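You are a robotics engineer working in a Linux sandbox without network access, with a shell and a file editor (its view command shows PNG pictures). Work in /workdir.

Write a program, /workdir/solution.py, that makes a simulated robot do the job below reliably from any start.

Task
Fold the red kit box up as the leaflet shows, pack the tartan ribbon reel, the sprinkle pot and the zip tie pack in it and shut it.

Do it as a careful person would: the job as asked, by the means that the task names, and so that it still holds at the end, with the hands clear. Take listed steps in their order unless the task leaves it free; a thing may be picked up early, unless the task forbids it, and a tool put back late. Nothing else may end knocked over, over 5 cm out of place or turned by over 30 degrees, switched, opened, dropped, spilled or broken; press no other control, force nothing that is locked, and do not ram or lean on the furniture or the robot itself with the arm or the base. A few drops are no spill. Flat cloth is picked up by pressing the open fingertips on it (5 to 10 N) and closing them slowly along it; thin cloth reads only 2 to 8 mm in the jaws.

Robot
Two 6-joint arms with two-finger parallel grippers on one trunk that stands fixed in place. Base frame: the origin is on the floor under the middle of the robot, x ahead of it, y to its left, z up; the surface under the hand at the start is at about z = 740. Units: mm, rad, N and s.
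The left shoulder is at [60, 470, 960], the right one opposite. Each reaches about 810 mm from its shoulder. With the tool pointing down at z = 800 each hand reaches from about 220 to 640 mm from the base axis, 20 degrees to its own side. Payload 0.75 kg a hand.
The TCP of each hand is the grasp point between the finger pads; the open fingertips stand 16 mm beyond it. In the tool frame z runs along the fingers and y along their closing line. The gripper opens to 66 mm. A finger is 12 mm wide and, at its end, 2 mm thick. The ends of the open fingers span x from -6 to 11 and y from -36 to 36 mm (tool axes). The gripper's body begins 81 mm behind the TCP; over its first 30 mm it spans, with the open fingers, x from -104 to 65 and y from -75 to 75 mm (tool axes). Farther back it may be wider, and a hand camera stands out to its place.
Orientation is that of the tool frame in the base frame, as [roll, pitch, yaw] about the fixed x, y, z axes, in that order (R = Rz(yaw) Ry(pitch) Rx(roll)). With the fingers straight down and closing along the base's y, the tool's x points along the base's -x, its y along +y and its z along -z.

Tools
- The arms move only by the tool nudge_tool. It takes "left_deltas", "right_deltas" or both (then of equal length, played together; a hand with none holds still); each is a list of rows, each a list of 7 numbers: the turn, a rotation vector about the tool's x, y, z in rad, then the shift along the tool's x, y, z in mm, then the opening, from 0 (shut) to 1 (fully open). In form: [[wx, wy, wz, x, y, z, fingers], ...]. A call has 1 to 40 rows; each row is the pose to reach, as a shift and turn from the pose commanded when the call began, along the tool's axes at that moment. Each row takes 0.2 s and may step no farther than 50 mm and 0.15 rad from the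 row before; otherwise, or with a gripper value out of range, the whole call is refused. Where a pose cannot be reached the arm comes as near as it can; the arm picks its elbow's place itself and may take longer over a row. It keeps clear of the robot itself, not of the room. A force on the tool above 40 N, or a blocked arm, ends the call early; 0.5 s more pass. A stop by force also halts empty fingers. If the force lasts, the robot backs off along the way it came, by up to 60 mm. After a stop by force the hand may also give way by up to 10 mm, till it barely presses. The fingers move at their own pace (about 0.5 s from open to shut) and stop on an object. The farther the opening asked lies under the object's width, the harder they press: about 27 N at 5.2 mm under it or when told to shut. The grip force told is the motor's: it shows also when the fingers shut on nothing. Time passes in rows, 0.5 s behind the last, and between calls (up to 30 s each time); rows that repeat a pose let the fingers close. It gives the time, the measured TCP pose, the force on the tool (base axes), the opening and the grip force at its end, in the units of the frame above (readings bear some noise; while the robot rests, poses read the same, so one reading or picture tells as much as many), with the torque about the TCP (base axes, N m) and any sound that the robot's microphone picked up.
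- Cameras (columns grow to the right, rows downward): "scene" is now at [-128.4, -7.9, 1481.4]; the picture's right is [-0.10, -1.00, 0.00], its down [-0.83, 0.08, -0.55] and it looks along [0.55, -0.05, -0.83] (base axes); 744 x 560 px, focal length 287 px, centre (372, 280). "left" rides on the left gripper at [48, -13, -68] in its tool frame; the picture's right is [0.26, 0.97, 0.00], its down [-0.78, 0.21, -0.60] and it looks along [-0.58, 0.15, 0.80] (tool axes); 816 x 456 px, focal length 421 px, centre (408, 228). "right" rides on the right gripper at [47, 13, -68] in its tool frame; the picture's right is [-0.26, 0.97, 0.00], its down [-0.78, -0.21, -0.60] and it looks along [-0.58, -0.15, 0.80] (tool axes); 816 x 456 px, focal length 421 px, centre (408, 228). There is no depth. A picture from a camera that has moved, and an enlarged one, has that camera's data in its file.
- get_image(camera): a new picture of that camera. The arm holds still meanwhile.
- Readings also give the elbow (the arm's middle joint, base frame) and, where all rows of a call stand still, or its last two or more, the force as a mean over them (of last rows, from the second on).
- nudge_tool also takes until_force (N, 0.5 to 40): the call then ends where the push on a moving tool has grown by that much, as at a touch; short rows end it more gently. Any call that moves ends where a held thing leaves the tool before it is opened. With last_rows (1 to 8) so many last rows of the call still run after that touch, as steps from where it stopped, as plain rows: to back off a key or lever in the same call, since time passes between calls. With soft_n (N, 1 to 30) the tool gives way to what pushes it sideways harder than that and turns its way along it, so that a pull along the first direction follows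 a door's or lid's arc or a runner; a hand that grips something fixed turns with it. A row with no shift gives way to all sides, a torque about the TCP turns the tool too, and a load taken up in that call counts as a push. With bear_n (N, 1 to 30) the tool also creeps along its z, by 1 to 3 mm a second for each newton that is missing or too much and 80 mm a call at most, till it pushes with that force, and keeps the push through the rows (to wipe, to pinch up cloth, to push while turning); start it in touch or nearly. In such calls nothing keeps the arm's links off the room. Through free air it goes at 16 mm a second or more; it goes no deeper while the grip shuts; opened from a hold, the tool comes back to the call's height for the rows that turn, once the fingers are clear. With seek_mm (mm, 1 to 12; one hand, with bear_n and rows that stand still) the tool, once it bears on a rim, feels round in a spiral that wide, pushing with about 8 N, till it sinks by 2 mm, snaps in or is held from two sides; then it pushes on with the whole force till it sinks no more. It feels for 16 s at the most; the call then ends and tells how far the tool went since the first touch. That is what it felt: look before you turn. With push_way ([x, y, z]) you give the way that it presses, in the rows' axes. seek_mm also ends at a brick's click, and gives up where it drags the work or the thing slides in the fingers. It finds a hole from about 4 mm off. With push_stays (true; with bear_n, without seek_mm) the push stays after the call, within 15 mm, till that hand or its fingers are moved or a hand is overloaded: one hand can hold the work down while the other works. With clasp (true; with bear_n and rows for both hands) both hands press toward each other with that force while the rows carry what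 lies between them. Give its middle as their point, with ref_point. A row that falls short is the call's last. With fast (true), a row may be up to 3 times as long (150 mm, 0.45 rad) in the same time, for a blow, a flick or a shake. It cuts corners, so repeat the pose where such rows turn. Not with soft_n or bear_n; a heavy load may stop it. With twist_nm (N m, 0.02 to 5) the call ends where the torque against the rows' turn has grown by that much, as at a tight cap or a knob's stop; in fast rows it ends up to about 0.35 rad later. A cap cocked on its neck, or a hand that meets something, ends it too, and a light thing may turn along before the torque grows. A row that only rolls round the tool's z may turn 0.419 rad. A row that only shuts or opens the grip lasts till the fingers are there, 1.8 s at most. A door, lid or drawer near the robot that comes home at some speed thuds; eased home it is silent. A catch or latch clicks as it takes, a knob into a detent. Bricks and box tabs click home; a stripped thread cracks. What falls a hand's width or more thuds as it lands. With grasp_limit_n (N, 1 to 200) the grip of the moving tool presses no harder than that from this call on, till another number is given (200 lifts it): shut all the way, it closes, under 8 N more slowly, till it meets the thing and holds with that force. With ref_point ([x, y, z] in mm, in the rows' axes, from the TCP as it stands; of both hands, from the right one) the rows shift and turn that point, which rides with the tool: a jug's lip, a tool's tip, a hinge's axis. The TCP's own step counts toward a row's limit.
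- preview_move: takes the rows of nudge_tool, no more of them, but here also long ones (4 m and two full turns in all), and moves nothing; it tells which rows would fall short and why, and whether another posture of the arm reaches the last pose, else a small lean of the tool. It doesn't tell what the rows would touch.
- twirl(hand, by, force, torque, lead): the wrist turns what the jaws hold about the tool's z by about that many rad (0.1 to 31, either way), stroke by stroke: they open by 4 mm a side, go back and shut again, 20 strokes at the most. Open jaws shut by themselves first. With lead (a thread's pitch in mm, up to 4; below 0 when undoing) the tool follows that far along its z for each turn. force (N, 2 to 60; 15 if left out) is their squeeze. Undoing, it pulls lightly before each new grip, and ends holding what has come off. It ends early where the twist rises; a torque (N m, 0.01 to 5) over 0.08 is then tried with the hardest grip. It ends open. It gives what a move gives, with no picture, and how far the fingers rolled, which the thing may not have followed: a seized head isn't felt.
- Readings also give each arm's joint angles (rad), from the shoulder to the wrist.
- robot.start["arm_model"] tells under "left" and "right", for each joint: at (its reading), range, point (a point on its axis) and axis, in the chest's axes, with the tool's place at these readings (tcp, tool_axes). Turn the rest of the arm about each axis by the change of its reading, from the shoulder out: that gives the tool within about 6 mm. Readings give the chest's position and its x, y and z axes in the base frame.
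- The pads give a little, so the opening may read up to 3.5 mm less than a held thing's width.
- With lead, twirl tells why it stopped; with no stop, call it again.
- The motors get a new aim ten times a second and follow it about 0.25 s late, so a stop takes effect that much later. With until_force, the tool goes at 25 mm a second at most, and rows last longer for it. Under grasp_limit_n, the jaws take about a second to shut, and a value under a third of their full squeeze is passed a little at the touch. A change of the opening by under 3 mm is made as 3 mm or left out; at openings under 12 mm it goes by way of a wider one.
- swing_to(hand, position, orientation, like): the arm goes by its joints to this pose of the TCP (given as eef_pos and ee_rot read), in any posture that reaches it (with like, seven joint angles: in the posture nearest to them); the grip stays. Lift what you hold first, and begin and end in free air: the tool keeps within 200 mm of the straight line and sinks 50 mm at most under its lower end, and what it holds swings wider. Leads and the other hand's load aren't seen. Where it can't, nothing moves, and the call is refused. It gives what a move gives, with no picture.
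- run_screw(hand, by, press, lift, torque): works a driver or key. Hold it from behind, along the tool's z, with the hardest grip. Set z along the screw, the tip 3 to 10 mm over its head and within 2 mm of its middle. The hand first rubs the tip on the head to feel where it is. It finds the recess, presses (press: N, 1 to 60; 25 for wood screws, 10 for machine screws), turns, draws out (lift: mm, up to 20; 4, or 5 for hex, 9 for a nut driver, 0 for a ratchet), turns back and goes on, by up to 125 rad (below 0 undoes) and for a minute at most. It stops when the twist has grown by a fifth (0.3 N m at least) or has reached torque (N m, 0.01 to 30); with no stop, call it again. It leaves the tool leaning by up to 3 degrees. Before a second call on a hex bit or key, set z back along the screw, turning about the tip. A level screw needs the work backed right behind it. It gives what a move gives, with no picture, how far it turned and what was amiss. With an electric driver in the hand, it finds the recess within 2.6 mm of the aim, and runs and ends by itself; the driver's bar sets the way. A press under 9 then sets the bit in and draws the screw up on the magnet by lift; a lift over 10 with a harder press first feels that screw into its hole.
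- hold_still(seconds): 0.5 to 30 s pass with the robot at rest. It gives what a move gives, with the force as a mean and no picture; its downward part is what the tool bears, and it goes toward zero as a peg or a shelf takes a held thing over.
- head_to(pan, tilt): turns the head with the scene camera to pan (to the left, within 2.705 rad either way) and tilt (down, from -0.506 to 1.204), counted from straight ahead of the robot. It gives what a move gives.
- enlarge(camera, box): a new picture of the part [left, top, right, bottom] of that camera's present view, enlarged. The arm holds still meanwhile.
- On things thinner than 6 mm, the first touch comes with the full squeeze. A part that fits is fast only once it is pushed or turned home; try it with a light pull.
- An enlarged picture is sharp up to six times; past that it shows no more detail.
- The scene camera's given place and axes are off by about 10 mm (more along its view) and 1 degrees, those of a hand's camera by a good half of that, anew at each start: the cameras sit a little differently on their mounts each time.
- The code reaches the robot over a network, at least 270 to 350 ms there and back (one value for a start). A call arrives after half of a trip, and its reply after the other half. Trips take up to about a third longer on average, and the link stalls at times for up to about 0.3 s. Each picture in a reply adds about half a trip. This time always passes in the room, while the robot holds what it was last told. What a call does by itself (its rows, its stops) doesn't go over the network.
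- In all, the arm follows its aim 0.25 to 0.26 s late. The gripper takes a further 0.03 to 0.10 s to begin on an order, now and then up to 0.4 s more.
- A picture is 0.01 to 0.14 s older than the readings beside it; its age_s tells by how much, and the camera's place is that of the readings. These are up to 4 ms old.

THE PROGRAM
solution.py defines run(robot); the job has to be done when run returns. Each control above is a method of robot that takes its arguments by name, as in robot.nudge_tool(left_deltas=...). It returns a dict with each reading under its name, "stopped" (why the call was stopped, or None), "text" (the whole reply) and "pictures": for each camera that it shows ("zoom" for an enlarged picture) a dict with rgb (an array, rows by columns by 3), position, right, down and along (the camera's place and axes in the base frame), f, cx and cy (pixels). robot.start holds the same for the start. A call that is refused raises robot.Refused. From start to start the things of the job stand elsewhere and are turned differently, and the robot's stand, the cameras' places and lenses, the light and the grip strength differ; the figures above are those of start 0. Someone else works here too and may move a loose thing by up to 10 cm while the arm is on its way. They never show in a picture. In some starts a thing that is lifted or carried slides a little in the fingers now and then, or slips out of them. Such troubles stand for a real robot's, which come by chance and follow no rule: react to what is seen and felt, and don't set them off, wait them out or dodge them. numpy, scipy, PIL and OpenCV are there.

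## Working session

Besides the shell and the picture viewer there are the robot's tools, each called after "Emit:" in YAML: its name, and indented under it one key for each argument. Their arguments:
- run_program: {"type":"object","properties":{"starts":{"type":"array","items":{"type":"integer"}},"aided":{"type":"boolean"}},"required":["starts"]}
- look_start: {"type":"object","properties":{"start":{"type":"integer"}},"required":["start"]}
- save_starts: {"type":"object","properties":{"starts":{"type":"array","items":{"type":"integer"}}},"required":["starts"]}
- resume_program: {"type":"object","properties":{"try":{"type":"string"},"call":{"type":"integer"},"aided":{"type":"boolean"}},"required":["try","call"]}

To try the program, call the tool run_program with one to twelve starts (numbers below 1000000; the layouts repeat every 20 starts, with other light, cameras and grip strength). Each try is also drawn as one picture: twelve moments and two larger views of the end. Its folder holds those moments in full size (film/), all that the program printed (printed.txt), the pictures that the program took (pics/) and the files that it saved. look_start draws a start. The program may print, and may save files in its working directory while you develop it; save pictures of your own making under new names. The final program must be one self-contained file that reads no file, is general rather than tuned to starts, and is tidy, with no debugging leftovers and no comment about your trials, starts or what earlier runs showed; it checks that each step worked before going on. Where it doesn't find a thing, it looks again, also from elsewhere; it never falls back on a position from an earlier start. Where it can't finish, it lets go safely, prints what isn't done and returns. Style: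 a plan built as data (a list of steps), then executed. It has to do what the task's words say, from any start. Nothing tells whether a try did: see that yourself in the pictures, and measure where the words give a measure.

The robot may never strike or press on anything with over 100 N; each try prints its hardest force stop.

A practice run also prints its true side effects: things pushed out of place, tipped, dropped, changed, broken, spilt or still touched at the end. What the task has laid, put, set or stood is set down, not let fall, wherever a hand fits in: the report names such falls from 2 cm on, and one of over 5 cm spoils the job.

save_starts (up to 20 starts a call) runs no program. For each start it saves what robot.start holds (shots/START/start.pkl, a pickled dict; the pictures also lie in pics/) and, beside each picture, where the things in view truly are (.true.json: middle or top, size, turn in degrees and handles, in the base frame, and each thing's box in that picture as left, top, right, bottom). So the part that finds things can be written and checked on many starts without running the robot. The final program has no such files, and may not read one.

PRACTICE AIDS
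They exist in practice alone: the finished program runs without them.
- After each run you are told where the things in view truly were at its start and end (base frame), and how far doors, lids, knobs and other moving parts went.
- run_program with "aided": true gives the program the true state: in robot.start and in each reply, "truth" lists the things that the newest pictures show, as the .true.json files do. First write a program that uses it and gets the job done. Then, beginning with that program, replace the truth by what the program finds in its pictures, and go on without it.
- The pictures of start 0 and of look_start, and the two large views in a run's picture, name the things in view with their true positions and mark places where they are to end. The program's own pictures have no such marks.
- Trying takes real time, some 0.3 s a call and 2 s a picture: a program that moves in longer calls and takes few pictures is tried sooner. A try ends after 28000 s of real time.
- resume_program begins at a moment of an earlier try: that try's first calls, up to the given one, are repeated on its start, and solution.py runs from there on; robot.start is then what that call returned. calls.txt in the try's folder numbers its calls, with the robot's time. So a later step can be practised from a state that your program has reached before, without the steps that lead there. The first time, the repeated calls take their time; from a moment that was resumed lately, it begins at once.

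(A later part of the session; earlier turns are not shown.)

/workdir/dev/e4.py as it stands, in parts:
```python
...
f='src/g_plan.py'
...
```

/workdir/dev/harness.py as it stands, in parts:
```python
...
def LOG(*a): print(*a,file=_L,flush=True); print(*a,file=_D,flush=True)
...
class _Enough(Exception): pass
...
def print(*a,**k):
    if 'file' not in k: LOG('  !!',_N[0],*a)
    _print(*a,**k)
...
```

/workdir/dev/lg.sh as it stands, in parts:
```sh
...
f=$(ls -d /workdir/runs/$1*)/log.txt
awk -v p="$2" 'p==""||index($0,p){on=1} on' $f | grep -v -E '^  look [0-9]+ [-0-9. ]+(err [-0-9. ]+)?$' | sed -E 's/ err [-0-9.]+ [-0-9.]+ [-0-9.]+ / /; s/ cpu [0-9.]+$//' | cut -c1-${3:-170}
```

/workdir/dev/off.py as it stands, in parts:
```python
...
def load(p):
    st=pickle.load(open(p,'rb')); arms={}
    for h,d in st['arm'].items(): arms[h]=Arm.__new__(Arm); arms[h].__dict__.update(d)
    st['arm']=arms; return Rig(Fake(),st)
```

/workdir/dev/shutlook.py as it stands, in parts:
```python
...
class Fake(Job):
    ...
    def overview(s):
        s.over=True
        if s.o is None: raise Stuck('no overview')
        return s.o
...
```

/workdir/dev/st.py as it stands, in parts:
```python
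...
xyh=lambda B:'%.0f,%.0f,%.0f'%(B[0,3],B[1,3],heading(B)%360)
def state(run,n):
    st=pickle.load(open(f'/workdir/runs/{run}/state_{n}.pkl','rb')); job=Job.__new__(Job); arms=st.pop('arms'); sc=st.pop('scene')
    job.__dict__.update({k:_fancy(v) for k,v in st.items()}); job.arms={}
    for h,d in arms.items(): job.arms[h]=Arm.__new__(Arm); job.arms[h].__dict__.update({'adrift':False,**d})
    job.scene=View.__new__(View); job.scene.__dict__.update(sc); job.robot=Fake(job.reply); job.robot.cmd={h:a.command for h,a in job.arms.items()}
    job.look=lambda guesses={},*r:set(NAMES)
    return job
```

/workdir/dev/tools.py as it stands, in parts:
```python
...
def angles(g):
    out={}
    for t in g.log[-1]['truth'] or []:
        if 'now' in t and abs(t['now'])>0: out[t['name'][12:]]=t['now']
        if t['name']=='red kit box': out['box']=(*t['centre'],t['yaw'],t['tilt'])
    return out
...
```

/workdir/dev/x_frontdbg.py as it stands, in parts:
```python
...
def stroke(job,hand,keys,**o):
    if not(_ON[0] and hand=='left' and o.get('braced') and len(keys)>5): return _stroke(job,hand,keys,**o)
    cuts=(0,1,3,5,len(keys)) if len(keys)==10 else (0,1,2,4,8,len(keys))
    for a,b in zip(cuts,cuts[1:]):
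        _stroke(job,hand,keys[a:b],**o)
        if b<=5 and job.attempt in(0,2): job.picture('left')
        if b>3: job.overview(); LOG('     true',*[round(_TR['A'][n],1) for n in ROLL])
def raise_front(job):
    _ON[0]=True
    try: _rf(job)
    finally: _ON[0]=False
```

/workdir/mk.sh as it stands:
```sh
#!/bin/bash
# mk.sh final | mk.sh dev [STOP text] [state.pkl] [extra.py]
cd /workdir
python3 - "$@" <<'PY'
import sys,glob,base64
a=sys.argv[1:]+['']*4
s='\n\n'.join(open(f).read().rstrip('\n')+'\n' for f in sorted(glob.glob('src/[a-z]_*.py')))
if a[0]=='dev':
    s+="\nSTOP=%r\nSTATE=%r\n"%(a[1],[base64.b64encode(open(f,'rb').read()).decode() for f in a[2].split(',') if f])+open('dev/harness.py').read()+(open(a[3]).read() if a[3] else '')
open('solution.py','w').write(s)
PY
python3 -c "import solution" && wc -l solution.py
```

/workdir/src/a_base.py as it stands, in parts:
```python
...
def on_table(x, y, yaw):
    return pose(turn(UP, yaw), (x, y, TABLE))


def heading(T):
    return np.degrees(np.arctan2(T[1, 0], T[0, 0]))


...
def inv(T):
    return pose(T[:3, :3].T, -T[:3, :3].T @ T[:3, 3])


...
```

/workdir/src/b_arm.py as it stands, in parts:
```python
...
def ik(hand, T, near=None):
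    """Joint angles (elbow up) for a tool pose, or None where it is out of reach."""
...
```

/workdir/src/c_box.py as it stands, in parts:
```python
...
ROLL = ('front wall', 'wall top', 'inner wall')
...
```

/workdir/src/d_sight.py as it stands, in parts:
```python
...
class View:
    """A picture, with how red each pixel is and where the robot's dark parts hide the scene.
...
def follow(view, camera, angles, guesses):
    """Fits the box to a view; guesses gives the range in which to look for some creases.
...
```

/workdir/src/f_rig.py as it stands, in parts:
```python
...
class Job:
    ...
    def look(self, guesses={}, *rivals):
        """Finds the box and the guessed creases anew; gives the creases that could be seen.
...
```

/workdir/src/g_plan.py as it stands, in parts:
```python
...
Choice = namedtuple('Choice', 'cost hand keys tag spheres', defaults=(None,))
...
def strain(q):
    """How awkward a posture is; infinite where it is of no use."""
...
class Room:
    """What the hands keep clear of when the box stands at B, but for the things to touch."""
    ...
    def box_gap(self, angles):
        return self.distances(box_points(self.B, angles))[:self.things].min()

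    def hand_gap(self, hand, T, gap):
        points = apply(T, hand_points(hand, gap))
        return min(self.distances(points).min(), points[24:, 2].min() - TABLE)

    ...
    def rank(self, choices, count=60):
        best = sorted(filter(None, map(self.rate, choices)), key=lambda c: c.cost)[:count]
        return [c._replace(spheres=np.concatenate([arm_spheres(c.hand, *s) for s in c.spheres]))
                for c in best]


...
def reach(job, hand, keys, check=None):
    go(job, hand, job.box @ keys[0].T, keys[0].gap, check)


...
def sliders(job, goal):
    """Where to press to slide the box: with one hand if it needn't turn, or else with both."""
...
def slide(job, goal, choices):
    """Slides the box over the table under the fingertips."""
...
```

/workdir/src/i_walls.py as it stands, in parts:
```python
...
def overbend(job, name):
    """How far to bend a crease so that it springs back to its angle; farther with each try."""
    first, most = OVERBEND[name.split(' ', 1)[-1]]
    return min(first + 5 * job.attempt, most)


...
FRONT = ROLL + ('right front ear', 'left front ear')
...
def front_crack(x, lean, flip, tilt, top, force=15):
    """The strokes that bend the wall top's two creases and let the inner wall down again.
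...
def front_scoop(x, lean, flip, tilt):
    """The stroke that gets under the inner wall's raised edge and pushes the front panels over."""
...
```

```bash
cd /workdir; grep -E "calib|plan|slide|try|!!" runs/157_start188/log.txt | cut -c1-220
```

```text
FIND THE BLANK try 0 call 0 t 0
  calib 0.60 ('l', [0.2, 0.1, 0.0, 0.8, -0.7, -0.6], [1.4, -0.2, 0.2]) ('r', [-1.0, -0.2, 0.3, 1.8, 1.3, -1.7], [1.3, -1.0, 0.5]) ['platform', 0, 'leaflet', 'tray']
FOLD THE LEFT SIDE try 0 call 59 t 109
  slide 59 324 -247 182.7 -> 370 -246 180.0 ['l(0,-180)', 'r(-55,230)']
  plan 71 r 1.5 (-80,-35,0,1) l 2.7 (45,-80) cpu 4.2
FOLD THE RIGHT SIDE try 0 call 92 t 207
  slide 92 362 -248 180.4 -> 398 -234 180.4 ['r(0,30)']
  plan 102 r 1.1 (-80,-35,0,1) l 2.4 (-15,-120) cpu 4.0
FOLD THE RIGHT BACK EAR try 0 call 123 t 296
  plan 123 r 1.5 None l 3.7 (0,-130) cpu 0.4
FOLD THE RIGHT FRONT EAR try 0 call 133 t 331
  plan 133 l 6.4 None r 0.4 (0,55) cpu 0.6
FOLD THE LEFT BACK EAR try 0 call 144 t 371
  slide 144 409 -235 178.6 -> 385 -234 190.0 ['l(55,-180)', 'r(-55,230)']
  plan 155 r 3.6 None l 3.1 (0,-130) cpu 6.9
FOLD THE LEFT FRONT EAR try 0 call 166 t 438
  slide 166 392 -232 188.4 -> 370 -246 170.0 ['l(55,-180)', 'r(-55,230)']
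  slide 179 373 -245 170.3 -> 370 -246 170.3 ['r(0,30)']
  plan 187 r 4.7 None l 2.5 (50,-130) cpu 23.5
RAISE THE FRONT WALL try 0 call 196 t 533
  slide 196 370 -248 170.4 -> 350 -246 180.0 ['l(55,-180)', 'r(-55,230)']
  plan 206 l 7.8 (0,12,-1,14,34) r 0.4 (0,30) cpu 2.5
RAISE THE FRONT WALL try 1 call 272 t 664
  plan 272 l 7.7 (0,12,-1,14,34) r 0.4 (0,30) cpu 0.4
```

```bash
cd /workdir; cat dev/st.py; echo ----; cat dev/relook.py | head -30; echo ----; awk '/RAISE THE FRONT WALL try 1/{on=1} on' runs/157_start188/detail.txt | cut -c1-200 | sed -E 's/\| r[0-9]+ at.*//' | head -30; sed -n 160,181p src/f_rig.py
```

```text
# exec this, then job=state('069_start19',59)
import sys; sys.argv=sys.argv[:1]
exec(open('/workdir/dev/dry2.py').read().split("def look(")[0])
def _fancy(v):
    if isinstance(v,tuple) and len(v)==4 and isinstance(v[0],str): return Block(*v[1:])
    if isinstance(v,dict): return {k:_fancy(x) for k,x in v.items()}
    return v
xyh=lambda B:'%.0f,%.0f,%.0f'%(B[0,3],B[1,3],heading(B)%360)
def state(run,n):
    st=pickle.load(open(f'/workdir/runs/{run}/state_{n}.pkl','rb')); job=Job.__new__(Job); arms=st.pop('arms'); sc=st.pop('scene')
    job.__dict__.update({k:_fancy(v) for k,v in st.items()}); job.arms={}
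    for h,d in arms.items(): job.arms[h]=Arm.__new__(Arm); job.arms[h].__dict__.update({'adrift':False,**d})
    job.scene=View.__new__(View); job.scene.__dict__.update(sc); job.robot=Fake(job.reply); job.robot.cmd={h:a.command for h,a in job.arms.items()}
    job.look=lambda guesses={},*r:set(NAMES)
    return job
----
# relook.py SRCDIR RUN... : refit every recorded look that had guesses; crease errors against the truth
import sys,glob,os,pickle
os.chdir('/workdir'); exec(open('dev/ld.py').read())
for f in sorted(glob.glob(sys.argv[1]+'/[a-y]_*.py')): exec(open(f).read())
for run in sys.argv[2:]:
    S=pickle.load(open(f'runs/{run}/shots.pkl','rb')); A=dict(FLAT); errs=[]; unseen=0; shares=[]
    for s in S:
        if not s['truth'] or s['box'] is None: continue
        A,B,_=truth_state(s['truth'],A,s['box']); g=s.get('guesses')
        if not g or not s['zoom']: continue
        v=View(dict(s['pic'],rgb=cv2.imdecode(np.frombuffer(s['png'],np.uint8),1))); v.camera=v.camera@s['mount']
        f=follow(v,inv(s['box'])@v.camera,s['angles'],g); shares.append(f.share); unseen+=not shows(f.seen,g)
        errs+=[abs(f.angles[n]-A[n]) for n in g if n in f.seen]
    print(run,len(shares),'unseen',unseen,'share %.3f'%np.mean(shares),'n',len(errs),'err mean %.2f'%np.mean(errs),np.sort(errs)[-4:].round(0))
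----
RAISE THE FRONT WALL try 1 call 272 t 664
  plan 272 l 7.7 (0,12,-1,14,34) r 0.4 (0,30) cpu 0.4
273 nudg t668 
274 nudg t669 
275 nudg t671 
  look 276 362 -246 175.6 err -2.7 -2.1 -0.4 lfe?93/86
277 nudg t674 | l8 at -4 -187 41 short 1 2 -1 push 0 0 0 F -3 3 3 gap 62 grip 0.1 
278 nudg t677 | l8 at -1 -188 8 short -2 4 -0 push 0 0 -3 F 14 -19 14 gap 63 grip 2.0 
279 nudg t679 | l6 at -2 -175 8 short -1 -2 -1 push 0 15 -2 F 10 -29 5 gap 65 grip 6.7 
280 nudg t681 | l6 at -2 -175 9 short -1 -2 4 push 0 14 -0 F -2 -12 -7 gap 65 grip 6.5 
     true 0.7 0.1 0.2
282 nudg t687 | l23 at -3 -156 47 short -1 1 5 push -0 8 -4 F 12 -26 3 gap 63 grip 2.9 
     true 9.6 26.1 14.2
284 nudg t690 | l10 at -4 -183 39 short 0 -1 0 push 0 0 0 F -11 18 -4 gap 62 grip 0.0 
  look 285 362 -247 175.5 err -2.6 -2.0 -0.4 wt?3/10 lfe?93/86
286 nudg t693 | l8 at -1 -191 57 short -0 0 1 push 0 0 0 F -10 12 -5 gap 62 grip 0.0 
287 nudg t696 | l8 at -2 -192 18 short 1 2 -1 push 0 0 -3 F 9 -14 12 gap 62 grip 0.0 
288 nudg t698 | l5 at 4 -176 18 short -6 -6 -2 push -0 8 -2 F 8 -12 5 gap 63 grip 1.0 
289 nudg t701 | l13 at 3 -163 61 short -4 -10 -8 push -0 6 5 F 1 -3 -8 gap 63 grip 0.5 
     true 16.6 19.0 6.6
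291 nudg t707 | l21 at 1 -79 107 short -2 -2 -2 push 0 4 -0 F 13 -22 1 gap 63 grip 0.2 
     true 77.7 18.9 6.6
293 nudg t711 | l15 at -1 -192 66 short -1 -1 2 push 0 0 0 F -8 11 -6 gap 62 grip 0.2 
     true 37.7 10.7 1.4
  look 295 362 -247 175.5 err -2.5 -2.1 -0.4 fw=36/38 wt=14/11 lfe?93/86
STOP 295
END 295 t 711 cpu 70

    def overview(self):
        self.scene = View(self.picture('scene'))
        self.scene.camera = self.scene.camera @ self.scene_mount
        return self.scene

    def zoom(self, points, border):
        """An enlarged view from the scene camera that takes in the points."""
        pixels, size = self.scene.project(self.scene.camera, points), self.scene.size
        low, high = pixels.min(0) - border, pixels.max(0) + border
        half = np.clip(((high - low) / size).max(), 1 / 6, 1) * size / 2
        middle = np.clip((low + high) / 2, half, size - half)
        box = np.round(np.r_[middle - half, middle + half]).astype(int).tolist()
        view = View(self.call('enlarge', camera='scene', box=box)['pictures']['zoom'])
        view.camera = view.camera @ self.scene_mount
        return view

    def hand_view(self, hand):
        view = View(self.picture(hand), FINGER_BLACK)
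        view.camera = self.where(hand) @ self.arms[hand].mount
        return view
```

```bash
cd /workdir; cat > /tmp/f1.py <<'E'
exec(open('/workdir/dev/st.py').read())
np.set_printoptions(suppress=True,precision=2,linewidth=200)
job=state('157_start188',272)
for n,b in job.things.items(): print(n,xyh(b.pose),b.low,b.high)
# box poses in run 156_188
import glob,json
fs=sorted(glob.glob('/workdir/runs/156_start188/pics/*_zoom.png'),key=lambda f:int(f.split('/')[-1].split('_')[0]))
enl=[int(l.split()[0]) for l in open('/workdir/runs/156_start188/calls.txt') if 'enlarge' in l]
m=dict(zip(enl,fs)); B=job.box; Bs={}
print(json.load(open(m[240][:-3]+'json')).keys())
for n in (240,264,292,297,301,305,309,311,314,317,322,326,330,339):
    p=json.load(open(m[n][:-3]+'json')); p['rgb']=cv2.imread(m[n])[:,:,::-1].copy()
    try:
        v=View(p)
    except Exception as e: print(e,p.keys()); break
    v.camera=v.camera@job.scene_mount
    best=max((follow(v,inv(S)@v.camera,job.angles,{'front wall':(0,45),'wall top':(0,36)}) for S in (B,on_table(323,-199,181),on_table(340,-220,180))),key=lambda f:f.share)
    Q=v.camera@inv(best.camera); B=on_table(Q[0,3],Q[1,3],heading(Q)); Bs[n]=B
    print(n,xyh(B),'%.2f'%best.share,[round(best.angles[k]) for k in ROLL])
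pickle.dump(Bs,open('/tmp/Bs.pkl','wb'))
E
python3 /tmp/f1.py
```

```text
platform 0,0,0 (-400, -700, 765) (182, 700, 836)
0 0,0,0 (np.float64(370.0), np.float64(-880.0), 680.0) (np.float64(565.0), np.float64(-765.0), 800.0)
leaflet 559,-291,5 (0, -210, -70) (297, 210, 0)
tray 418,86,10 (-140, -80, -60) (140, 80, 12)
dict_keys(['position', 'right', 'down', 'along', 'f', 'cx', 'cy', 'age_s'])
240 365,-244,175 0.94 [-1, 1, 0]
264 364,-244,175 0.94 [-2, 3, 0]
292 363,-243,175 0.94 [-1, 3, 0]
297 363,-244,175 0.93 [0, 18, 0]
301 363,-244,175 0.94 [-1, 21, 0]
305 362,-244,175 0.98 [0, 21, 0]
309 327,-204,179 0.87 [0, 20, 0]
311 321,-198,180 0.96 [0, 21, 0]
314 321,-198,180 0.94 [1, 20, 0]
317 321,-198,180 0.96 [1, 21, 0]
322 321,-198,180 0.95 [2, 24, 0]
326 321,-198,180 0.96 [1, 19, 0]
330 321,-198,180 0.98 [1, 19, 0]
339 321,-198,180 0.97 [1, 21, 0]
```

```bash
cd /workdir; cat > /tmp/f2.py <<'E'
exec(open('/workdir/dev/st.py').read())
np.set_printoptions(suppress=True,precision=2,linewidth=200)
job=state('157_start188',272); Bs=pickle.load(open('/tmp/Bs.pkl','rb'))
def works(job,uprights=(4.5,14),leans=(0,12,24),xs=(-20,0,20,53)):
    work, top = [], overbend(job, 'wall top')
    for *stance, upright, tilted in product(xs, leans, (1, -1), uprights,(22, 34)):
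        cost = (stance[0] / 60) ** 2 + (stance[1] / 20) ** 2 + upright / 3 + tilted / 24 - 2.4
        keys = front_crack(*stance, upright, top)[0] + front_scoop(*stance, tilted)
        work.append(Choice(cost, 'left', keys, (*stance, upright, tilted)))
    return work
for n,att in ((240,0),(292,2),(305,3),(314,3),(330,4)):
    job.attempt=att; B=Bs[n]; room=Room(job,B,FRONT)
    r=room.rank(works(job))
    print(n,att,xyh(B),'clear %.1f'%Room(job,B).box_gap(job.angles),[('%.1f'%c.cost,c.tag) for c in r[:5]])
    c=r[0]; print('   gaps',[round(room.hand_gap('left',B@k.T,k.gap)) for k in c.keys])
job.attempt=0; B=Bs[240]; room=Room(job,B,FRONT)
for c in works(job,(4.5,),(0,12,18,24),(0,20,53)):
    if c.tag[2]==1 and c.tag[4]==34:
        qs=[ik('left',B@k.T) for k in c.keys]
        print(c.tag,'strain',[None if q is None else round(strain(q),1) for q in qs[:11]],'gap',min(round(room.hand_gap('left',B@k.T,k.gap)) for k in c.keys), [None if q is None else q.round(2) for q in qs[10:11]])
E
python3 /tmp/f2.py
```

```text
240 0 365,-244,175 clear 14.5 [('7.5', (53, 12, 1, 4.5, 34)), ('8.0', (0, 12, -1, 14, 34)), ('8.1', (0, 12, 1, 14, 34)), ('8.3', (20, 12, 1, 14, 34)), ('9.0', (20, 12, -1, 14, 34))]
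   gaps [21, 4, 8, 8, 9, 11, 14, 22, 29, 38, 44, 28, -2, -2, 11, 33, 55, 73, 65, 58, 72, 59, 25, 37]
292 2 363,-243,175 clear 13.2 [('8.1', (0, 12, 1, 14, 34)), ('8.1', (0, 12, -1, 14, 34)), ('8.6', (20, 12, 1, 14, 34)), ('9.1', (20, 24, -1, 4.5, 22)), ('9.3', (20, 24, 1, 4.5, 22))]
   gaps [32, 10, 16, 16, 17, 19, 22, 33, 43, 54, 65, 35, 2, 5, 17, 39, 60, 97, 95, 91, 95, 64, 31, 43]
305 3 362,-244,175 clear 13.9 [('7.9', (0, 12, -1, 14, 34)), ('8.0', (0, 12, 1, 14, 34)), ('8.4', (20, 12, 1, 14, 34)), ('8.9', (20, 24, -1, 4.5, 22)), ('9.3', (20, 12, -1, 14, 34))]
   gaps [32, 9, 15, 15, 16, 18, 22, 32, 43, 54, 65, 35, 1, 4, 16, 38, 60, 95, 95, 91, 94, 62, 30, 43]
314 3 321,-198,180 clear -12.0 [('2.5', (53, 0, 1, 4.5, 22)), ('2.7', (53, 0, -1, 4.5, 22)), ('4.2', (53, 0, 1, 4.5, 34)), ('4.7', (53, 12, 1, 4.5, 22)), ('6.9', (53, 0, 1, 14, 22))]
   gaps [23, 9, 9, 9, 11, 11, 13, 19, 27, 35, 42, 31, 4, 5, 13, 29, 46, 66, 62, 55, 65, 45, 20, 40]
330 4 321,-198,180 clear -12.0 [('2.5', (53, 0, 1, 4.5, 22)), ('2.7', (53, 0, -1, 4.5, 22)), ('4.2', (53, 0, 1, 4.5, 34)), ('4.6', (53, 12, 1, 4.5, 22)), ('6.8', (53, 0, 1, 14, 22))]
   gaps [24, 9, 10, 10, 11, 11, 14, 19, 27, 35, 42, 31, 4, 5, 13, 29, 47, 66, 62, 55, 65, 45, 20, 40]
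(0, 0, 1, 4.5, 34) strain [None, None, None, None, None, None, None, None, None, None, None] gap 3 [None]
(0, 12, 1, 4.5, 34) strain [np.float64(2.9), inf, inf, inf, inf, inf, inf, inf, inf, inf, None] gap 3 [None]
(0, 18, 1, 4.5, 34) strain [np.float64(1.5), np.float64(1.9), np.float64(2.7), np.float64(2.7), np.float64(2.6), np.float64(2.6), np.float64(2.5), np.float64(2.6), np.float64(3.0), np.float64(3.8), inf] gap 3 [array([ 1.12,  1.14,  0.56, -0.24,  1.22,  1.08])]
(0, 24, 1, 4.5, 34) strain [np.float64(0.8), np.float64(1.2), np.float64(1.7), np.float64(1.7), np.float64(1.6), np.float64(1.5), np.float64(1.5), np.float64(1.5), np.float64(1.8), np.float64(2.2), np.float64(3.0)] gap 3 [array([ 1.15,  1.08,  0.72, -0.37,  1.1 ,  1.18])]
(20, 0, 1, 4.5, 34) strain [inf, inf, inf, inf, inf, inf, inf, inf, None, None, None] gap -1 [None]
(20, 12, 1, 4.5, 34) strain [np.float64(1.5), np.float64(1.9), np.float64(2.7), np.float64(2.7), np.float64(2.6), np.float64(2.6), np.float64(2.5), np.float64(2.7), np.float64(3.1), np.float64(3.9), inf] gap -2 [array([ 1.12,  1.14,  0.54, -0.15,  1.28,  1.05])]
(20, 18, 1, 4.5, 34) strain [np.float64(0.7), np.float64(1.1), np.float64(1.5), np.float64(1.5), np.float64(1.5), np.float64(1.4), np.float64(1.4), np.float64(1.5), np.float64(1.7), np.float64(2.1), np.float64(2.9)] gap -2 [array([ 1.15,  1.07,  0.71, -0.26,  1.15,  1.14])]
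(20, 24, 1, 4.5, 34) strain [np.float64(0.3), np.float64(0.6), np.float64(0.9), np.float64(0.9), np.float64(0.9), np.float64(0.8), np.float64(0.8), np.float64(0.8), np.float64(1.0), np.float64(1.2), np.float64(1.7)] gap -2 [array([ 1.18,  1.02,  0.83, -0.39,  1.06,  1.24])]
(53, 0, 1, 4.5, 34) strain [np.float64(1.6), np.float64(2.0), np.float64(2.7), np.float64(2.7), np.float64(2.7), np.float64(2.6), np.float64(2.6), np.float64(2.8), np.float64(3.3), np.float64(4.3), inf] gap -2 [array([1.1 , 1.16, 0.49, 0.04, 1.42, 1.02])]
(53, 12, 1, 4.5, 34) strain [np.float64(0.3), np.float64(0.5), np.float64(0.8), np.float64(0.8), np.float64(0.8), np.float64(0.8), np.float64(0.7), np.float64(0.8), np.float64(1.0), np.float64(1.3), np.float64(1.9)] gap -2 [array([ 1.16,  1.01,  0.79, -0.16,  1.17,  1.12])]
(53, 18, 1, 4.5, 34) strain [np.float64(0.1), np.float64(0.2), np.float64(0.4), np.float64(0.4), np.float64(0.4), np.float64(0.4), np.float64(0.3), np.float64(0.4), np.float64(0.4), np.float64(0.6), np.float64(1.0)] gap -3 [array([ 1.2 ,  0.97,  0.9 , -0.28,  1.08,  1.21])]
(53, 24, 1, 4.5, 34) strain [np.float64(0.0), np.float64(0.1), np.float64(0.2), np.float64(0.2), np.float64(0.2), np.float64(0.2), np.float64(0.1), np.float64(0.1), np.float64(0.2), np.float64(0.3), np.float64(0.5)] gap -3 [array([ 1.23,  0.94,  0.98, -0.41,  1.01,  1.32])]
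```

```bash
cd /workdir; for d in runs/13[6-9]_* runs/14[0-8]_* runs/15[0-5]_*; do [ -f $d/log.txt ] || continue; o=$(awk '/^[A-Z][A-Z ]+ try/{on=/RAISE THE FRONT/} on' $d/log.txt | grep -E "plan|fw[=?]" | sed -E 's/ cpu.*//; s/ err [-0-9. ]+ / /; s/  plan [0-9]+ l//; s/  look [0-9]+//' | cut -c1-60 | tr '\n' ';'); [ -n "$o" ] && echo "$d $o"; done; cat dev/front_states
```

```text
runs/136_start139  1.6 (53,0,1,(30,20,36)) r 1.3 (20,30); 349 -234 181.2 fw=-0/1 wt=0/0;
runs/137_start139  5.6 (53,(53,12,1,(5,-2,0)),(53,12,1,(22,14,22))) r 0.8 (45,; 352 -234 181.1 fw=-1/0 wt?0/1; 353 -235 181.0 fw=35/36 wt=9/6; 353 -235 181.0 fw=35/36 wt=9/6;
runs/138_start139  2.9 ((53,0,1,4.5),(53,0,1,(30,20,36))) r 0.8 (45,30); 352 -235 181.0 fw=31/32 wt?0/13; 352 -235 181.0 fw=32/32 wt=17/13;
runs/139_start151  0.1 ((0,0,-1,4.5),(0,0,-1,(22,14,22))) r 0.1 (0,65); 357 -140 179.7 fw=35/35 wt?0/7; 357 -140 179.6 fw=35/35 wt?0/7;
runs/140_start139  2.8 (53,0,1,4.5,34) r 0.8 (45,30); 353 -235 181.0 fw=32/33 wt?0/12;
runs/141_start151  0.1 (0,0,-1,4.5,22) r 0.1 (0,65); 357 -142 179.5 fw=36/36 wt=2/3;
runs/142_start152  3.8 (0,12,1,4.5,34) r 0.3 (0,30); 349 -221 175.6 fw=-0/1 wt=1/-0; 3.7 (0,12,1,4.5,34) r 0.3 (0,30); 348 -226 175.3 fw=-1/-0 wt=2/0;
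runs/143_start152  2.6 (53,0,1,4.5,34) r 1.2 (45,30); 340 -210 178.6 fw=31/32 wt=19/15;
runs/144_start139  3.3 (53,0,1,4.5,34) r 0.8 (45,30); 352 -234 181.1 fw=29/30 wt=22/15 iw=0/6;
runs/146_start152  2.5 (53,0,1,4.5,34) r 1.2 (45,30); 340 -210 178.7 fw=31/32 wt=16/16;
runs/147_start139  3.3 (53,0,1,4.5,34) r 0.8 (45,30); 352 -234 181.2 fw=29/30 wt=22/16 iw=0/6;
runs/148_start151  0.1 (0,0,-1,4.5,22) r 0.1 (0,65); 357 -140 179.7 fw=32/32 wt=14/13;
runs/152_start162  1.4 (0,0,1,4.5,22) r 0.1 (0,30); 370 -68 180.0 fw=32/33 wt=15/10;
runs/152_start165  0.8 (0,0,1,4.5,22) r 0.1 (0,30); 385 -140 179.5 fw=31/32 wt=15/14;
runs/152_start168  6.4 (20,12,1,4.5,34) r 0.7 (20,30); 352 -245 179.5 fw=3/4 wt=15/2 iw=0/11 lbe?99/92; 7.2 (20,12,1,4.5,34) r 0.7 (20,30); 352 -246 179.6 fw?3/8 wt?15/4 iw?0/14 lbe?99/92; 351 -246 179.5 fw=31/32 wt=19/5 iw=0/14 lbe?99/92;
runs/152_start171  2.1 (20,0,-1,4.5,22) r 0.2 (20,30); 340 -115 181.6 fw=34/33 wt=9/10;
runs/152_start172  4.5 (0,12,1,4.5,34) r 0.3 (0,30); 353 -222 178.9 fw=32/33 wt=16/14;
runs/152_start179  3.4 (53,0,1,4.5,34) r 1.0 (45,30); 352 -239 180.8 fw=32/33 wt?0/11;
runs/107_start139/state_196.pkl,runs/129_start152/state_209.pkl,runs/129_start151/state_192.pkl,runs/129_start153/state_209.pkl,runs/129_start155/state_215.pkl,runs/129_start158/state_200.pkl
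```

```bash
cd /workdir; cat > dev/x_scoop2.py <<'E'
_arr2=arrange; _first=[True]
def fine(job,keys):
    reach(job,'left',keys)
    for k in keys[1:8]:
        stroke(job,'left',[k],braced=True); job.overview(); LOG('     true',*[round(_TR['A'][n],1) for n in ROLL])
    stroke(job,'left',keys[8:],braced=True); job.look({'front wall': (0, 45), 'wall top': (0, 36)}); LOG('     true',*[round(_TR['A'][n],1) for n in ROLL])
def whole(job,keys):
    reach(job,'left',keys); stroke(job,'left',keys[1:],braced=True); job.look({'front wall': (0, 45), 'wall top': (0, 36)}); LOG('     true',*[round(_TR['A'][n],1) for n in ROLL])
class _Got(Exception): pass
def EXTRA(job):
    global crack_crease
    _cc=crack_crease
    def stop(*a): raise _Got()
    crack_crease=stop
    try: raise_front(job)
    except _Got: pass
    _cc(job,'left',partial(front_crack,20,24,-1,4.5,63),(15,12,17,14)); LOG('     true',*[round(_TR['A'][n],1) for n in ROLL])
    for how,tag in ((whole,(20,24,-1,22)),(fine,(20,24,-1,22)),(whole,(0,24,-1,34)),(fine,(0,12,-1,34))):
        LOG('SCOOP',how.__name__,tag); how(job,front_scoop(*tag))
        if _TR['A']['front wall']>18: break
    raise _Enough()
E
./mk.sh dev tuck runs/157_start188/state_196.pkl dev/x_scoop2.py
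```

```text
2595 solution.py
```

Emit:
resume_program:
  try: "157_start188"
  call: 196
  aided: true

```text
start 188: the program ran to its end; ended at 581 s after 20 calls; force stops 0; side effects: kit box is still touched; kit box inner is still touched; picture: runs/158_start188/film.png
truly, at the start (base frame, mm): red kit box middle [327.0, -245.0, 741.0], turned -177.0 degrees; tartan ribbon reel middle [508.0, 108.0, 756.0], turned 100.0 degrees; red kit box inside top [328.0, -247.0, 743.0], turned -177.0 degrees; sprinkle pot middle [424.0, 93.0, 757.0], turned 100.0 degrees; zip tie pack middle [340.0, 78.0, 754.0], turned 100.0 degrees; trims tray middle [419.0, 92.0, 746.0], turned 100.0 degrees; red kit box inner wall middle [317.0, -61.0, 741.0], turned to 0.0 degrees (shut 90.0, open 0.0); red kit box wall top middle [319.0, -89.0, 741.0], turned to -0.0 degrees (shut 90.0, open 0.0); towel middle [430.0, 283.0, 761.0], its own corners [[564.0, 297.0, 742.0], [491.0, 345.0, 741.0], [295.0, 219.0, 763.0], [421.0, 298.0, 783.0]], 21% lying open; red kit box front wall middle [321.0, -118.0, 741.0], turned to -0.0 degrees (shut 90.0, open 0.0); red kit box left side middle [449.0, -238.0, 741.0], turned to 0.0 degrees (shut 90.0, open 0.0); red kit box back wall middle [334.0, -372.0, 741.0], turned to -0.0 degrees (shut 90.0, open 0.0); red kit box left front ear middle [442.0, -111.0, 741.0], turned to -0.0 degrees (shut 90.0, open 0.0); red kit box left back ear middle [456.0, -365.0, 741.0], turned to 0.0 degrees (shut 90.0, open 0.0); leaflet middle [652.0, -277.0, 873.0], turned -84.0 degrees; red kit box right side middle [205.0, -252.0, 741.0], turned to 0.0 degrees (shut 90.0, open 0.0)
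truly, at the end (base frame, mm): red kit box middle [364.0, -241.0, 741.0], turned 178.0 degrees; tartan ribbon reel middle [508.0, 108.0, 756.0], turned 100.0 degrees; red kit box inside top [364.0, -243.0, 743.0], turned 178.0 degrees; sprinkle pot middle [424.0, 93.0, 757.0], turned 100.0 degrees; zip tie pack middle [340.0, 78.0, 754.0], turned 100.0 degrees; red kit box inner wall middle [369.0, -57.0, 742.0], turned to 0.0 degrees (shut 90.0, open 0.0); red kit box wall top middle [368.0, -85.0, 742.0], turned to -0.0 degrees (shut 90.0, open 0.0); red kit box front wall middle [367.0, -114.0, 742.0], turned to 0.0 degrees (shut 90.0, open 0.0); red kit box right back ear middle [292.0, -338.0, 768.0], turned to 89.5 degrees (shut 90.0, open 0.0); red kit box right side middle [266.0, -239.0, 767.0], turned to 87.1 degrees (shut 90.0, open 0.0); red kit box right front ear middle [298.0, -138.0, 768.0], turned to 83.9 degrees (shut 90.0, open 0.0); red kit box back wall middle [360.0, -368.0, 741.0], turned to 0.0 degrees (shut 90.0, open 0.0); red kit box left front ear middle [433.0, -143.0, 766.0], turned to 85.6 degrees (shut 90.0, open 0.0); red kit box left side middle [459.0, -244.0, 767.0], turned to 91.9 degrees (shut 90.0, open 0.0); trims tray middle [419.0, 92.0, 746.0], turned 100.0 degrees; red kit box lid middle [357.0, -490.0, 741.0], turned to -0.0 degrees (shut 90.0, open 0.0)
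truly, parts that move: red kit box inner wall turns from 90 (shut) to 0 (open) degrees: 0 at the start, 0 to 0.1 on the way, 0 at the end; red kit box wall top turns from 90 (shut) to 0 (open) degrees: -0 at the start, -0.1 to 0.1 on the way, -0 at the end; red kit box front wall turns from 90 (shut) to 0 (open) degrees: -0 at the start, -0 to 0.1 on the way, 0 at the end; red kit box left side turns from 90 (shut) to 0 (open) degrees: 0 at the start, 0 to 162.4 on the way, 91.9 at the end; red kit box back wall turns from 90 (shut) to 0 (open) degrees: -0 at the start, -0.1 to -0 on the way, 0 at the end; red kit box left front ear turns from 90 (shut) to 0 (open) degrees: -0 at the start, -78.6 to 140.3 on the way, 85.6 at the end; red kit box left back ear turns from 90 (shut) to 0 (open) degrees: 0 at the start, -78.8 to 154.8 on the way, 92.4 at the end; red kit box right side turns from 90 (shut) to 0 (open) degrees: 0 at the start, 0 to 154.2 on the way, 87.1 at the end
 crack_crease
    stroke(job, hand, crack[1:], braced=True)
    ~~~~~~^^^^^^^^^^^^^^^^^^^^^^^^^^^^^^^^^^^
  File "solution.py", line 1124, in stroke
    strokes(job, {hand: keys}, **options)
    ~~~~~~~^^^^^^^^^^^^^^^^^^^^^^^^^^^^^^
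  File "solution.py", line 1119, in strokes
    job.play({hand: [path[int(np.ceil((k + 1) * len(path) / n)) - 1] for k in range(n)]
    ~~~~~~~~^^^^^^^^^^^^^^^^^^^^^^^^^^^^^^^^^^^^^^^^^^^^^^^^^^^^^^^^^^^^^^^^^^^^^^^^^^^
              for hand, path in paths.items()}, **options)
              ^^^^^^^^^^^^^^^^^^^^^^^^^^^^^^^^^^^^^^^^^^^^
  File "solution.py", line 838, in play
    self.halt(paths, f'a move ended early ({self.reply["stopped"] or "out of reach"})')
    ~~~~~~~~~^^^^^^^^^^^^^^^^^^^^^^^^^^^^^^^^^^^^^^^^^^^^^^^^^^^^^^^^^^^^^^^^^^^^^^^^^^
  File "solution.py", line 789, in halt
    raise Stuck(why)
<run_path>.Stuck: a move ended early (out of reach)
```

```bash
cd /workdir; cut -c1-220 runs/158_start188/detail.txt | head -40
```

```text
  slide 197 370 -248 170.4 -> 350 -246 180.0 ['l(55,-180)', 'r(-55,230)']
198 nudg t538 | l5 at 51 -128 31 short -2 0 0 push 0 0 0 F -9 10 -8 gap 60 grip 0.0
199 nudg t542 | r14 at 10 137 205 short -1 -1 -1 push 0 0 0 F -8 -6 2 gap 58 grip 0.0
200 nudg t546 | l15 at 53 -178 22 short -1 2 2 push 0 0 0 F -1 -0 3 gap 0 grip 18.4
201 nudg t549 | r9 at -59 235 53 short 0 -2 2 push 0 0 0 F -1 -0 4 gap 0 grip 18.6
  look 202 370 -247 170.4 err -2.8 -2.1 -0.4 lfe?93/86
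203 nudg t551 | r2 at -59 236 22 short 1 -2 0 push 0 0 0 F -3 -1 4 gap 0 grip 18.8
204 nudg t553 | l6 at 54 -179 4 short -2 3 1 push 0 0 -11 F 7 -7 18 gap 0 grip 18.7 | r6 at -59 234 4 short -0 -1 -0 push 0 0 -11 F -1 1 16 gap 0 grip 18.5
205 nudg t555 | l6 at 91 -172 4 short 9 9 0 push 0 0 -11 F -8 4 3 gap 0 grip 18.6 | r6 at -72 224 4 short -5 -3 -0 push 0 0 -11 F 11 5 22 gap 0 grip 18.4
  look 206 362 -244 175.8 err -2.8 -2.1 -0.4 lfe?93/86
207 nudg t557 | l3 at 102 -165 4 short -1 5 0 push 0 0 -11 F 1 -2 3 gap 0 grip 19.3 | r3 at -65 230 4 short -3 -1 0 push 0 0 -11 F 9 5 21 gap 0 grip 17.8
  look 208 359 -244 177.9 err -2.8 -2.2 -0.4 lfe?93/86
209 nudg t559 | l5 at 94 -171 27 short -1 2 2 push 0 0 0 F -2 3 -7 gap 0 grip 19.3 | r5 at -60 233 29 short 1 -1 -0 push 0 0 0 F -1 -0 -6 gap 0 grip 18.0
  plan 209 l 6.7 (20,12,1,4.5,34) r 0.6 (20,30) cpu 2.5
210 nudg t566 | r30 at 14 30 86 short 1 0 -1 push 0 0 0 F -8 -6 -4 gap 60 grip 0.0
  look 211 360 -244 177.9 err -2.6 -2.1 -0.4 lfe?93/86
212 nudg t568 | r3 at 17 31 24 short -1 -1 -1 push 0 0 0 F -0 -3 4 gap 60 grip 0.1
213 nudg t570 | r7 at 17 33 3 short -2 -2 1 push 0 0 -17 F 7 3 26 gap 60 grip 0.5
  look 214 361 -244 177.9 err -2.5 -2.1 -0.4 lfe?93/86
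215 nudg t577 | l25 at 17 -183 33 short -0 -0 2 push 0 0 0 F 3 -4 3 gap 62 grip 0.1 | r0 at 17 33 3 short -1 -2 1 push 0 0 -17 F 7 4 29 gap 60 grip 0.7
   # 216 ["left hand out of reach, approached as far as the arm can: row 14 (row 14: the arm would meet the robot's body; short by 3.0 mm and 0.0 rad)"]
216 nudg t581 | l40 at 21 -175 4 short -4 25 47 push 0 7 -4 F 9 -32 6 gap 65 grip 7.0 | r40 at 17 33 3 short -1 -2 1 push -0 -4 -17 F 6 13 24 gap 60 grip 0.9
  !! 216  crack_crease
    stroke(job, hand, crack[1:], braced=True)
    ~~~~~~^^^^^^^^^^^^^^^^^^^^^^^^^^^^^^^^^^^
  File "solution.py", line 1124, in stroke
    strokes(job, {hand: keys}, **options)
    ~~~~~~~^^^^^^^^^^^^^^^^^^^^^^^^^^^^^^
  File "solution.py", line 1119, in strokes
    job.play({hand: [path[int(np.ceil((k + 1) * len(path) / n)) - 1] for k in range(n)]
    ~~~~~~~~^^^^^^^^^^^^^^^^^^^^^^^^^^^^^^^^^^^^^^^^^^^^^^^^^^^^^^^^^^^^^^^^^^^^^^^^^^^
              for hand, path in paths.items()}, **options)
              ^^^^^^^^^^^^^^^^^^^^^^^^^^^^^^^^^^^^^^^^^^^^
  File "solution.py", line 838, in play
    self.halt(paths, f'a move ended early ({self.reply["stopped"] or "out of reach"})')
    ~~~~~~~~~^^^^^^^^^^^^^^^^^^^^^^^^^^^^^^^^^^^^^^^^^^^^^^^^^^^^^^^^^^^^^^^^^^^^^^^^^^
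  File "solution.py", line 789, in halt
    raise Stuck(why)
<run_path>.Stuck: a move ended early (out of reach)
```

```bash
cd /workdir; sed -i 's/front_crack,20,24,-1,4.5,63/front_crack,20,12,1,4.5,63/; s/((whole,(20,24,-1,22)),(fine,(20,24,-1,22)),(whole,(0,24,-1,34)),(fine,(0,12,-1,34)))/((whole,(20,12,1,22)),(fine,(20,12,1,22)),(whole,(20,12,1,34)),(fine,(0,12,1,34)))/' dev/x_scoop2.py; ./mk.sh dev tuck runs/157_start188/state_196.pkl dev/x_scoop2.py
```

```text
2595 solution.py
```

Emit:
resume_program:
  try: "157_start188"
  call: 196
  aided: true

```text
start 188: the program ran to its end; ended at 601 s after 29 calls; force stops 0; side effects: kit box is still touched; picture: runs/159_start188/film.png
truly, at the start (base frame, mm): red kit box middle [327.0, -245.0, 741.0], turned -177.0 degrees; tartan ribbon reel middle [508.0, 108.0, 756.0], turned 100.0 degrees; red kit box inside top [328.0, -247.0, 743.0], turned -177.0 degrees; sprinkle pot middle [424.0, 93.0, 757.0], turned 100.0 degrees; zip tie pack middle [340.0, 78.0, 754.0], turned 100.0 degrees; trims tray middle [419.0, 92.0, 746.0], turned 100.0 degrees; red kit box inner wall middle [317.0, -61.0, 741.0], turned to 0.0 degrees (shut 90.0, open 0.0); red kit box wall top middle [319.0, -89.0, 741.0], turned to -0.0 degrees (shut 90.0, open 0.0); towel middle [430.0, 283.0, 761.0], its own corners [[564.0, 297.0, 742.0], [491.0, 345.0, 741.0], [295.0, 219.0, 763.0], [421.0, 298.0, 783.0]], 21% lying open; red kit box front wall middle [321.0, -118.0, 741.0], turned to -0.0 degrees (shut 90.0, open 0.0); red kit box left side middle [449.0, -238.0, 741.0], turned to 0.0 degrees (shut 90.0, open 0.0); red kit box back wall middle [334.0, -372.0, 741.0], turned to -0.0 degrees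 (shut 90.0, open 0.0); red kit box left front ear middle [442.0, -111.0, 741.0], turned to -0.0 degrees (shut 90.0, open 0.0); red kit box left back ear middle [456.0, -365.0, 741.0], turned to 0.0 degrees (shut 90.0, open 0.0); leaflet middle [652.0, -277.0, 873.0], turned -84.0 degrees; red kit box right side middle [205.0, -252.0, 741.0], turned to 0.0 degrees (shut 90.0, open 0.0)
truly, at the end (base frame, mm): red kit box middle [360.0, -242.0, 741.0], turned 179.0 degrees; red kit box inside top [360.0, -243.0, 743.0], turned 179.0 degrees; sprinkle pot middle [424.0, 93.0, 757.0], turned 100.0 degrees; zip tie pack middle [340.0, 78.0, 754.0], turned 100.0 degrees; red kit box inner wall middle [363.0, -59.0, 751.0], turned to 0.8 degrees (shut 90.0, open 0.0); red kit box wall top middle [362.0, -86.0, 742.0], turned to 15.8 degrees (shut 90.0, open 0.0); red kit box right side middle [262.0, -240.0, 767.0], turned to 87.1 degrees (shut 90.0, open 0.0); red kit box right back ear middle [289.0, -339.0, 768.0], turned to 89.5 degrees (shut 90.0, open 0.0); red kit box front wall middle [362.0, -115.0, 741.0], turned to -0.0 degrees (shut 90.0, open 0.0); red kit box back wall middle [357.0, -369.0, 741.0], turned to 0.0 degrees (shut 90.0, open 0.0); red kit box left back ear middle [425.0, -340.0, 766.0], turned to 92.4 degrees (shut 90.0, open 0.0); red kit box right front ear middle [293.0, -139.0, 768.0], turned to 83.9 degrees (shut 90.0, open 0.0); red kit box left side middle [455.0, -243.0, 767.0], turned to 91.6 degrees (shut 90.0, open 0.0); red kit box left front ear middle [428.0, -143.0, 766.0], turned to 85.6 degrees (shut 90.0, open 0.0); trims tray middle [419.0, 92.0, 746.0], turned 100.0 degrees; red kit box lid middle [355.0, -491.0, 741.0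], turned to -0.0 degrees (shut 90.0, open 0.0)
truly, parts that move: red kit box inner wall turns from 90 (shut) to 0 (open) degrees: 0 at the start, 0 to 13.2 on the way, 0.8 at the end; red kit box wall top turns from 90 (shut) to 0 (open) degrees: -0 at the start, -0 to 37.6 on the way, 15.8 at the end; red kit box front wall turns from 90 (shut) to 0 (open) degrees: -0 at the start, -0 to 6.4 on the way, -0 at the end; red kit box left side turns from 90 (shut) to 0 (open) degrees: 0 at the start, 0 to 91.9 on the way, 91.6 at the end; red kit box back wall turns from 90 (shut) to 0 (open) degrees: -0 at the start, -0 to -0 on the way, 0 at the end; red kit box left front ear turns from 90 (shut) to 0 (open) degrees: -0 at the start, -0 to 91.5 on the way, 85.6 at the end; red kit box left back ear turns from 90 (shut) to 0 (open) degrees: 0 at the start, 0 to 92.4 on the way, 92.4 at the end; red kit box right side turns from 90 (shut) to 0 (open) degrees: 0 at the start, 0 to 87.1 on the way, 87.1 at the end
*[round(_TR['A'][n],1) for n in ROLL])
                            ~~~~~~^^^^^^^^^^^^^^^^^^^^^^^^^^^^^^^^^
  File "solution.py", line 1124, in stroke
    strokes(job, {hand: keys}, **options)
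    ~~~~~~~^^^^^^^^^^^^^^^^^^^^^^^^^^^^^^
  File "solution.py", line 1119, in strokes
    job.play({hand: [path[int(np.ceil((k + 1) * len(path) / n)) - 1] for k in range(n)]
    ~~~~~~~~^^^^^^^^^^^^^^^^^^^^^^^^^^^^^^^^^^^^^^^^^^^^^^^^^^^^^^^^^^^^^^^^^^^^^^^^^^^
              for hand, path in paths.items()}, **options)
              ^^^^^^^^^^^^^^^^^^^^^^^^^^^^^^^^^^^^^^^^^^^^
  File "solution.py", line 820, in play
    moves = [(self.arms[h], self.arms[h].q, self.arms[h].solve(T), gap, push)
                                            ~~~~~~~~~~~~~~~~~~^^^
  File "solution.py", line 736, in solve
    raise Stuck(f'the {self.hand} hand does not reach')
<run_path>.Stuck: the left hand does not reach
```

```bash
cd /workdir; cut -c1-220 runs/159_start188/detail.txt | sed -E 's/\| r[0-9]+ at.*//' | tail -n +14
```

```text
  plan 209 l 6.5 (20,12,1,4.5,34) r 0.6 (20,30) cpu 2.5
210 nudg t562 
  look 211 356 -244 178.7 err -3.0 -2.3 -0.4 lfe?93/86
212 nudg t564 
213 nudg t567 
  look 214 357 -244 178.7 err -2.7 -2.0 -0.4 lfe?93/86
215 nudg t570 | l11 at 17 -183 36 short -1 -0 -2 push 0 0 0 F 2 -3 2 gap 62 grip 0.0 
216 nudg t579 | l40 at 25 -149 44 short -10 -1 6 push 0 7 -4 F 10 -23 1 gap 62 grip 0.0 
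217 nudg t581 | l3 at 24 -146 46 short -9 -5 4 push 0 7 -4 F 9 -22 1 gap 62 grip 0.0 
218 nudg t584 | l10 at 16 -184 33 short -0 0 1 push 0 0 0 F -10 20 -4 gap 62 grip 0.1 
  look 219 357 -243 178.7 err -2.5 -1.6 -0.4 lfe?93/86
220 nudg t585 | l1 at 16 -185 34 short 0 1 1 push 0 0 0 F -9 20 -4 gap 62 grip 0.1 
221 nudg t594 | l40 at 17 -156 46 short -2 5 3 push -0 7 -3 F 10 -28 4 gap 63 grip 2.8 
222 nudg t596 | l3 at 17 -151 50 short -2 1 0 push -0 7 -3 F 10 -26 3 gap 63 grip 2.8 
223 nudg t598 | l10 at 14 -183 33 short 2 -1 1 push 0 0 0 F -9 19 -5 gap 62 grip 0.0 
  look 224 357 -244 178.6 err -2.7 -2.2 -0.4 wt?0/16 lfe?93/86
     true -0.0 15.8 0.8
SCOOP whole (20, 12, 1, 22)
225 nudg t601 | l7 at 18 -191 44 short -0 3 8 push 0 0 0 F -3 7 1 gap 62 grip 0.1 
  !! 225 *[round(_TR['A'][n],1) for n in ROLL])
                            ~~~~~~^^^^^^^^^^^^^^^^^^^^^^^^^^^^^^^^^
  File "solution.py", line 1124, in stroke
    strokes(job, {hand: keys}, **options)
    ~~~~~~~^^^^^^^^^^^^^^^^^^^^^^^^^^^^^^
  File "solution.py", line 1119, in strokes
    job.play({hand: [path[int(np.ceil((k + 1) * len(path) / n)) - 1] for k in range(n)]
    ~~~~~~~~^^^^^^^^^^^^^^^^^^^^^^^^^^^^^^^^^^^^^^^^^^^^^^^^^^^^^^^^^^^^^^^^^^^^^^^^^^^
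              for hand, path in paths.items()}, **options)
              ^^^^^^^^^^^^^^^^^^^^^^^^^^^^^^^^^^^^^^^^^^^^
  File "solution.py", line 820, in play
    moves = [(self.arms[h], self.arms[h].q, self.arms[h].solve(T), gap, push)
                                            ~~~~~~~~~~~~~~~~~~^^^
  File "solution.py", line 736, in solve
    raise Stuck(f'the {self.hand} hand does not reach')
<run_path>.Stuck: the left hand does not reach

END 225 t 601 cpu 4
```

```bash
cd /workdir; cat > dev/x_scoop3.py <<'E'
exec_=None
def T_(): LOG('     true',*[round(_TR['A'][n],1) for n in ROLL])
def fine(job,keys):
    reach(job,'left',keys)
    for k in keys[1:8]:
        stroke(job,'left',[k],braced=True); job.overview(); T_()
    stroke(job,'left',keys[8:],braced=True); job.look({'front wall': (0, 45), 'wall top': (0, 36)}); T_()
def whole(job,keys):
    reach(job,'left',keys); stroke(job,'left',keys[1:],braced=True); job.look({'front wall': (0, 45), 'wall top': (0, 36)}); T_()
class _Got(Exception): pass
def EXTRA(job):
    global crack_crease
    _cc=crack_crease
    def stop(*a): _cc(*a); raise _Got()
    crack_crease=stop
    for goal in (on_table(350,-235,180),on_table(321,-198,180)):
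        ch=sliders(job,goal)
        if ch: slide(job,goal,ch)
    job.attempt=3
    try: raise_front(job)
    except _Got: pass
    T_()
    for how,tag in ((whole,(53,0,1,22)),(fine,(53,0,1,22)),(whole,(53,0,1,34)),(fine,(53,0,1,34))):
        LOG('SCOOP',how.__name__,tag); how(job,front_scoop(*tag))
        if _TR['A']['front wall']>18: break
    raise _Enough()
E
./mk.sh dev tuck runs/157_start188/state_196.pkl dev/x_scoop3.py
```

```text
2600 solution.py
```

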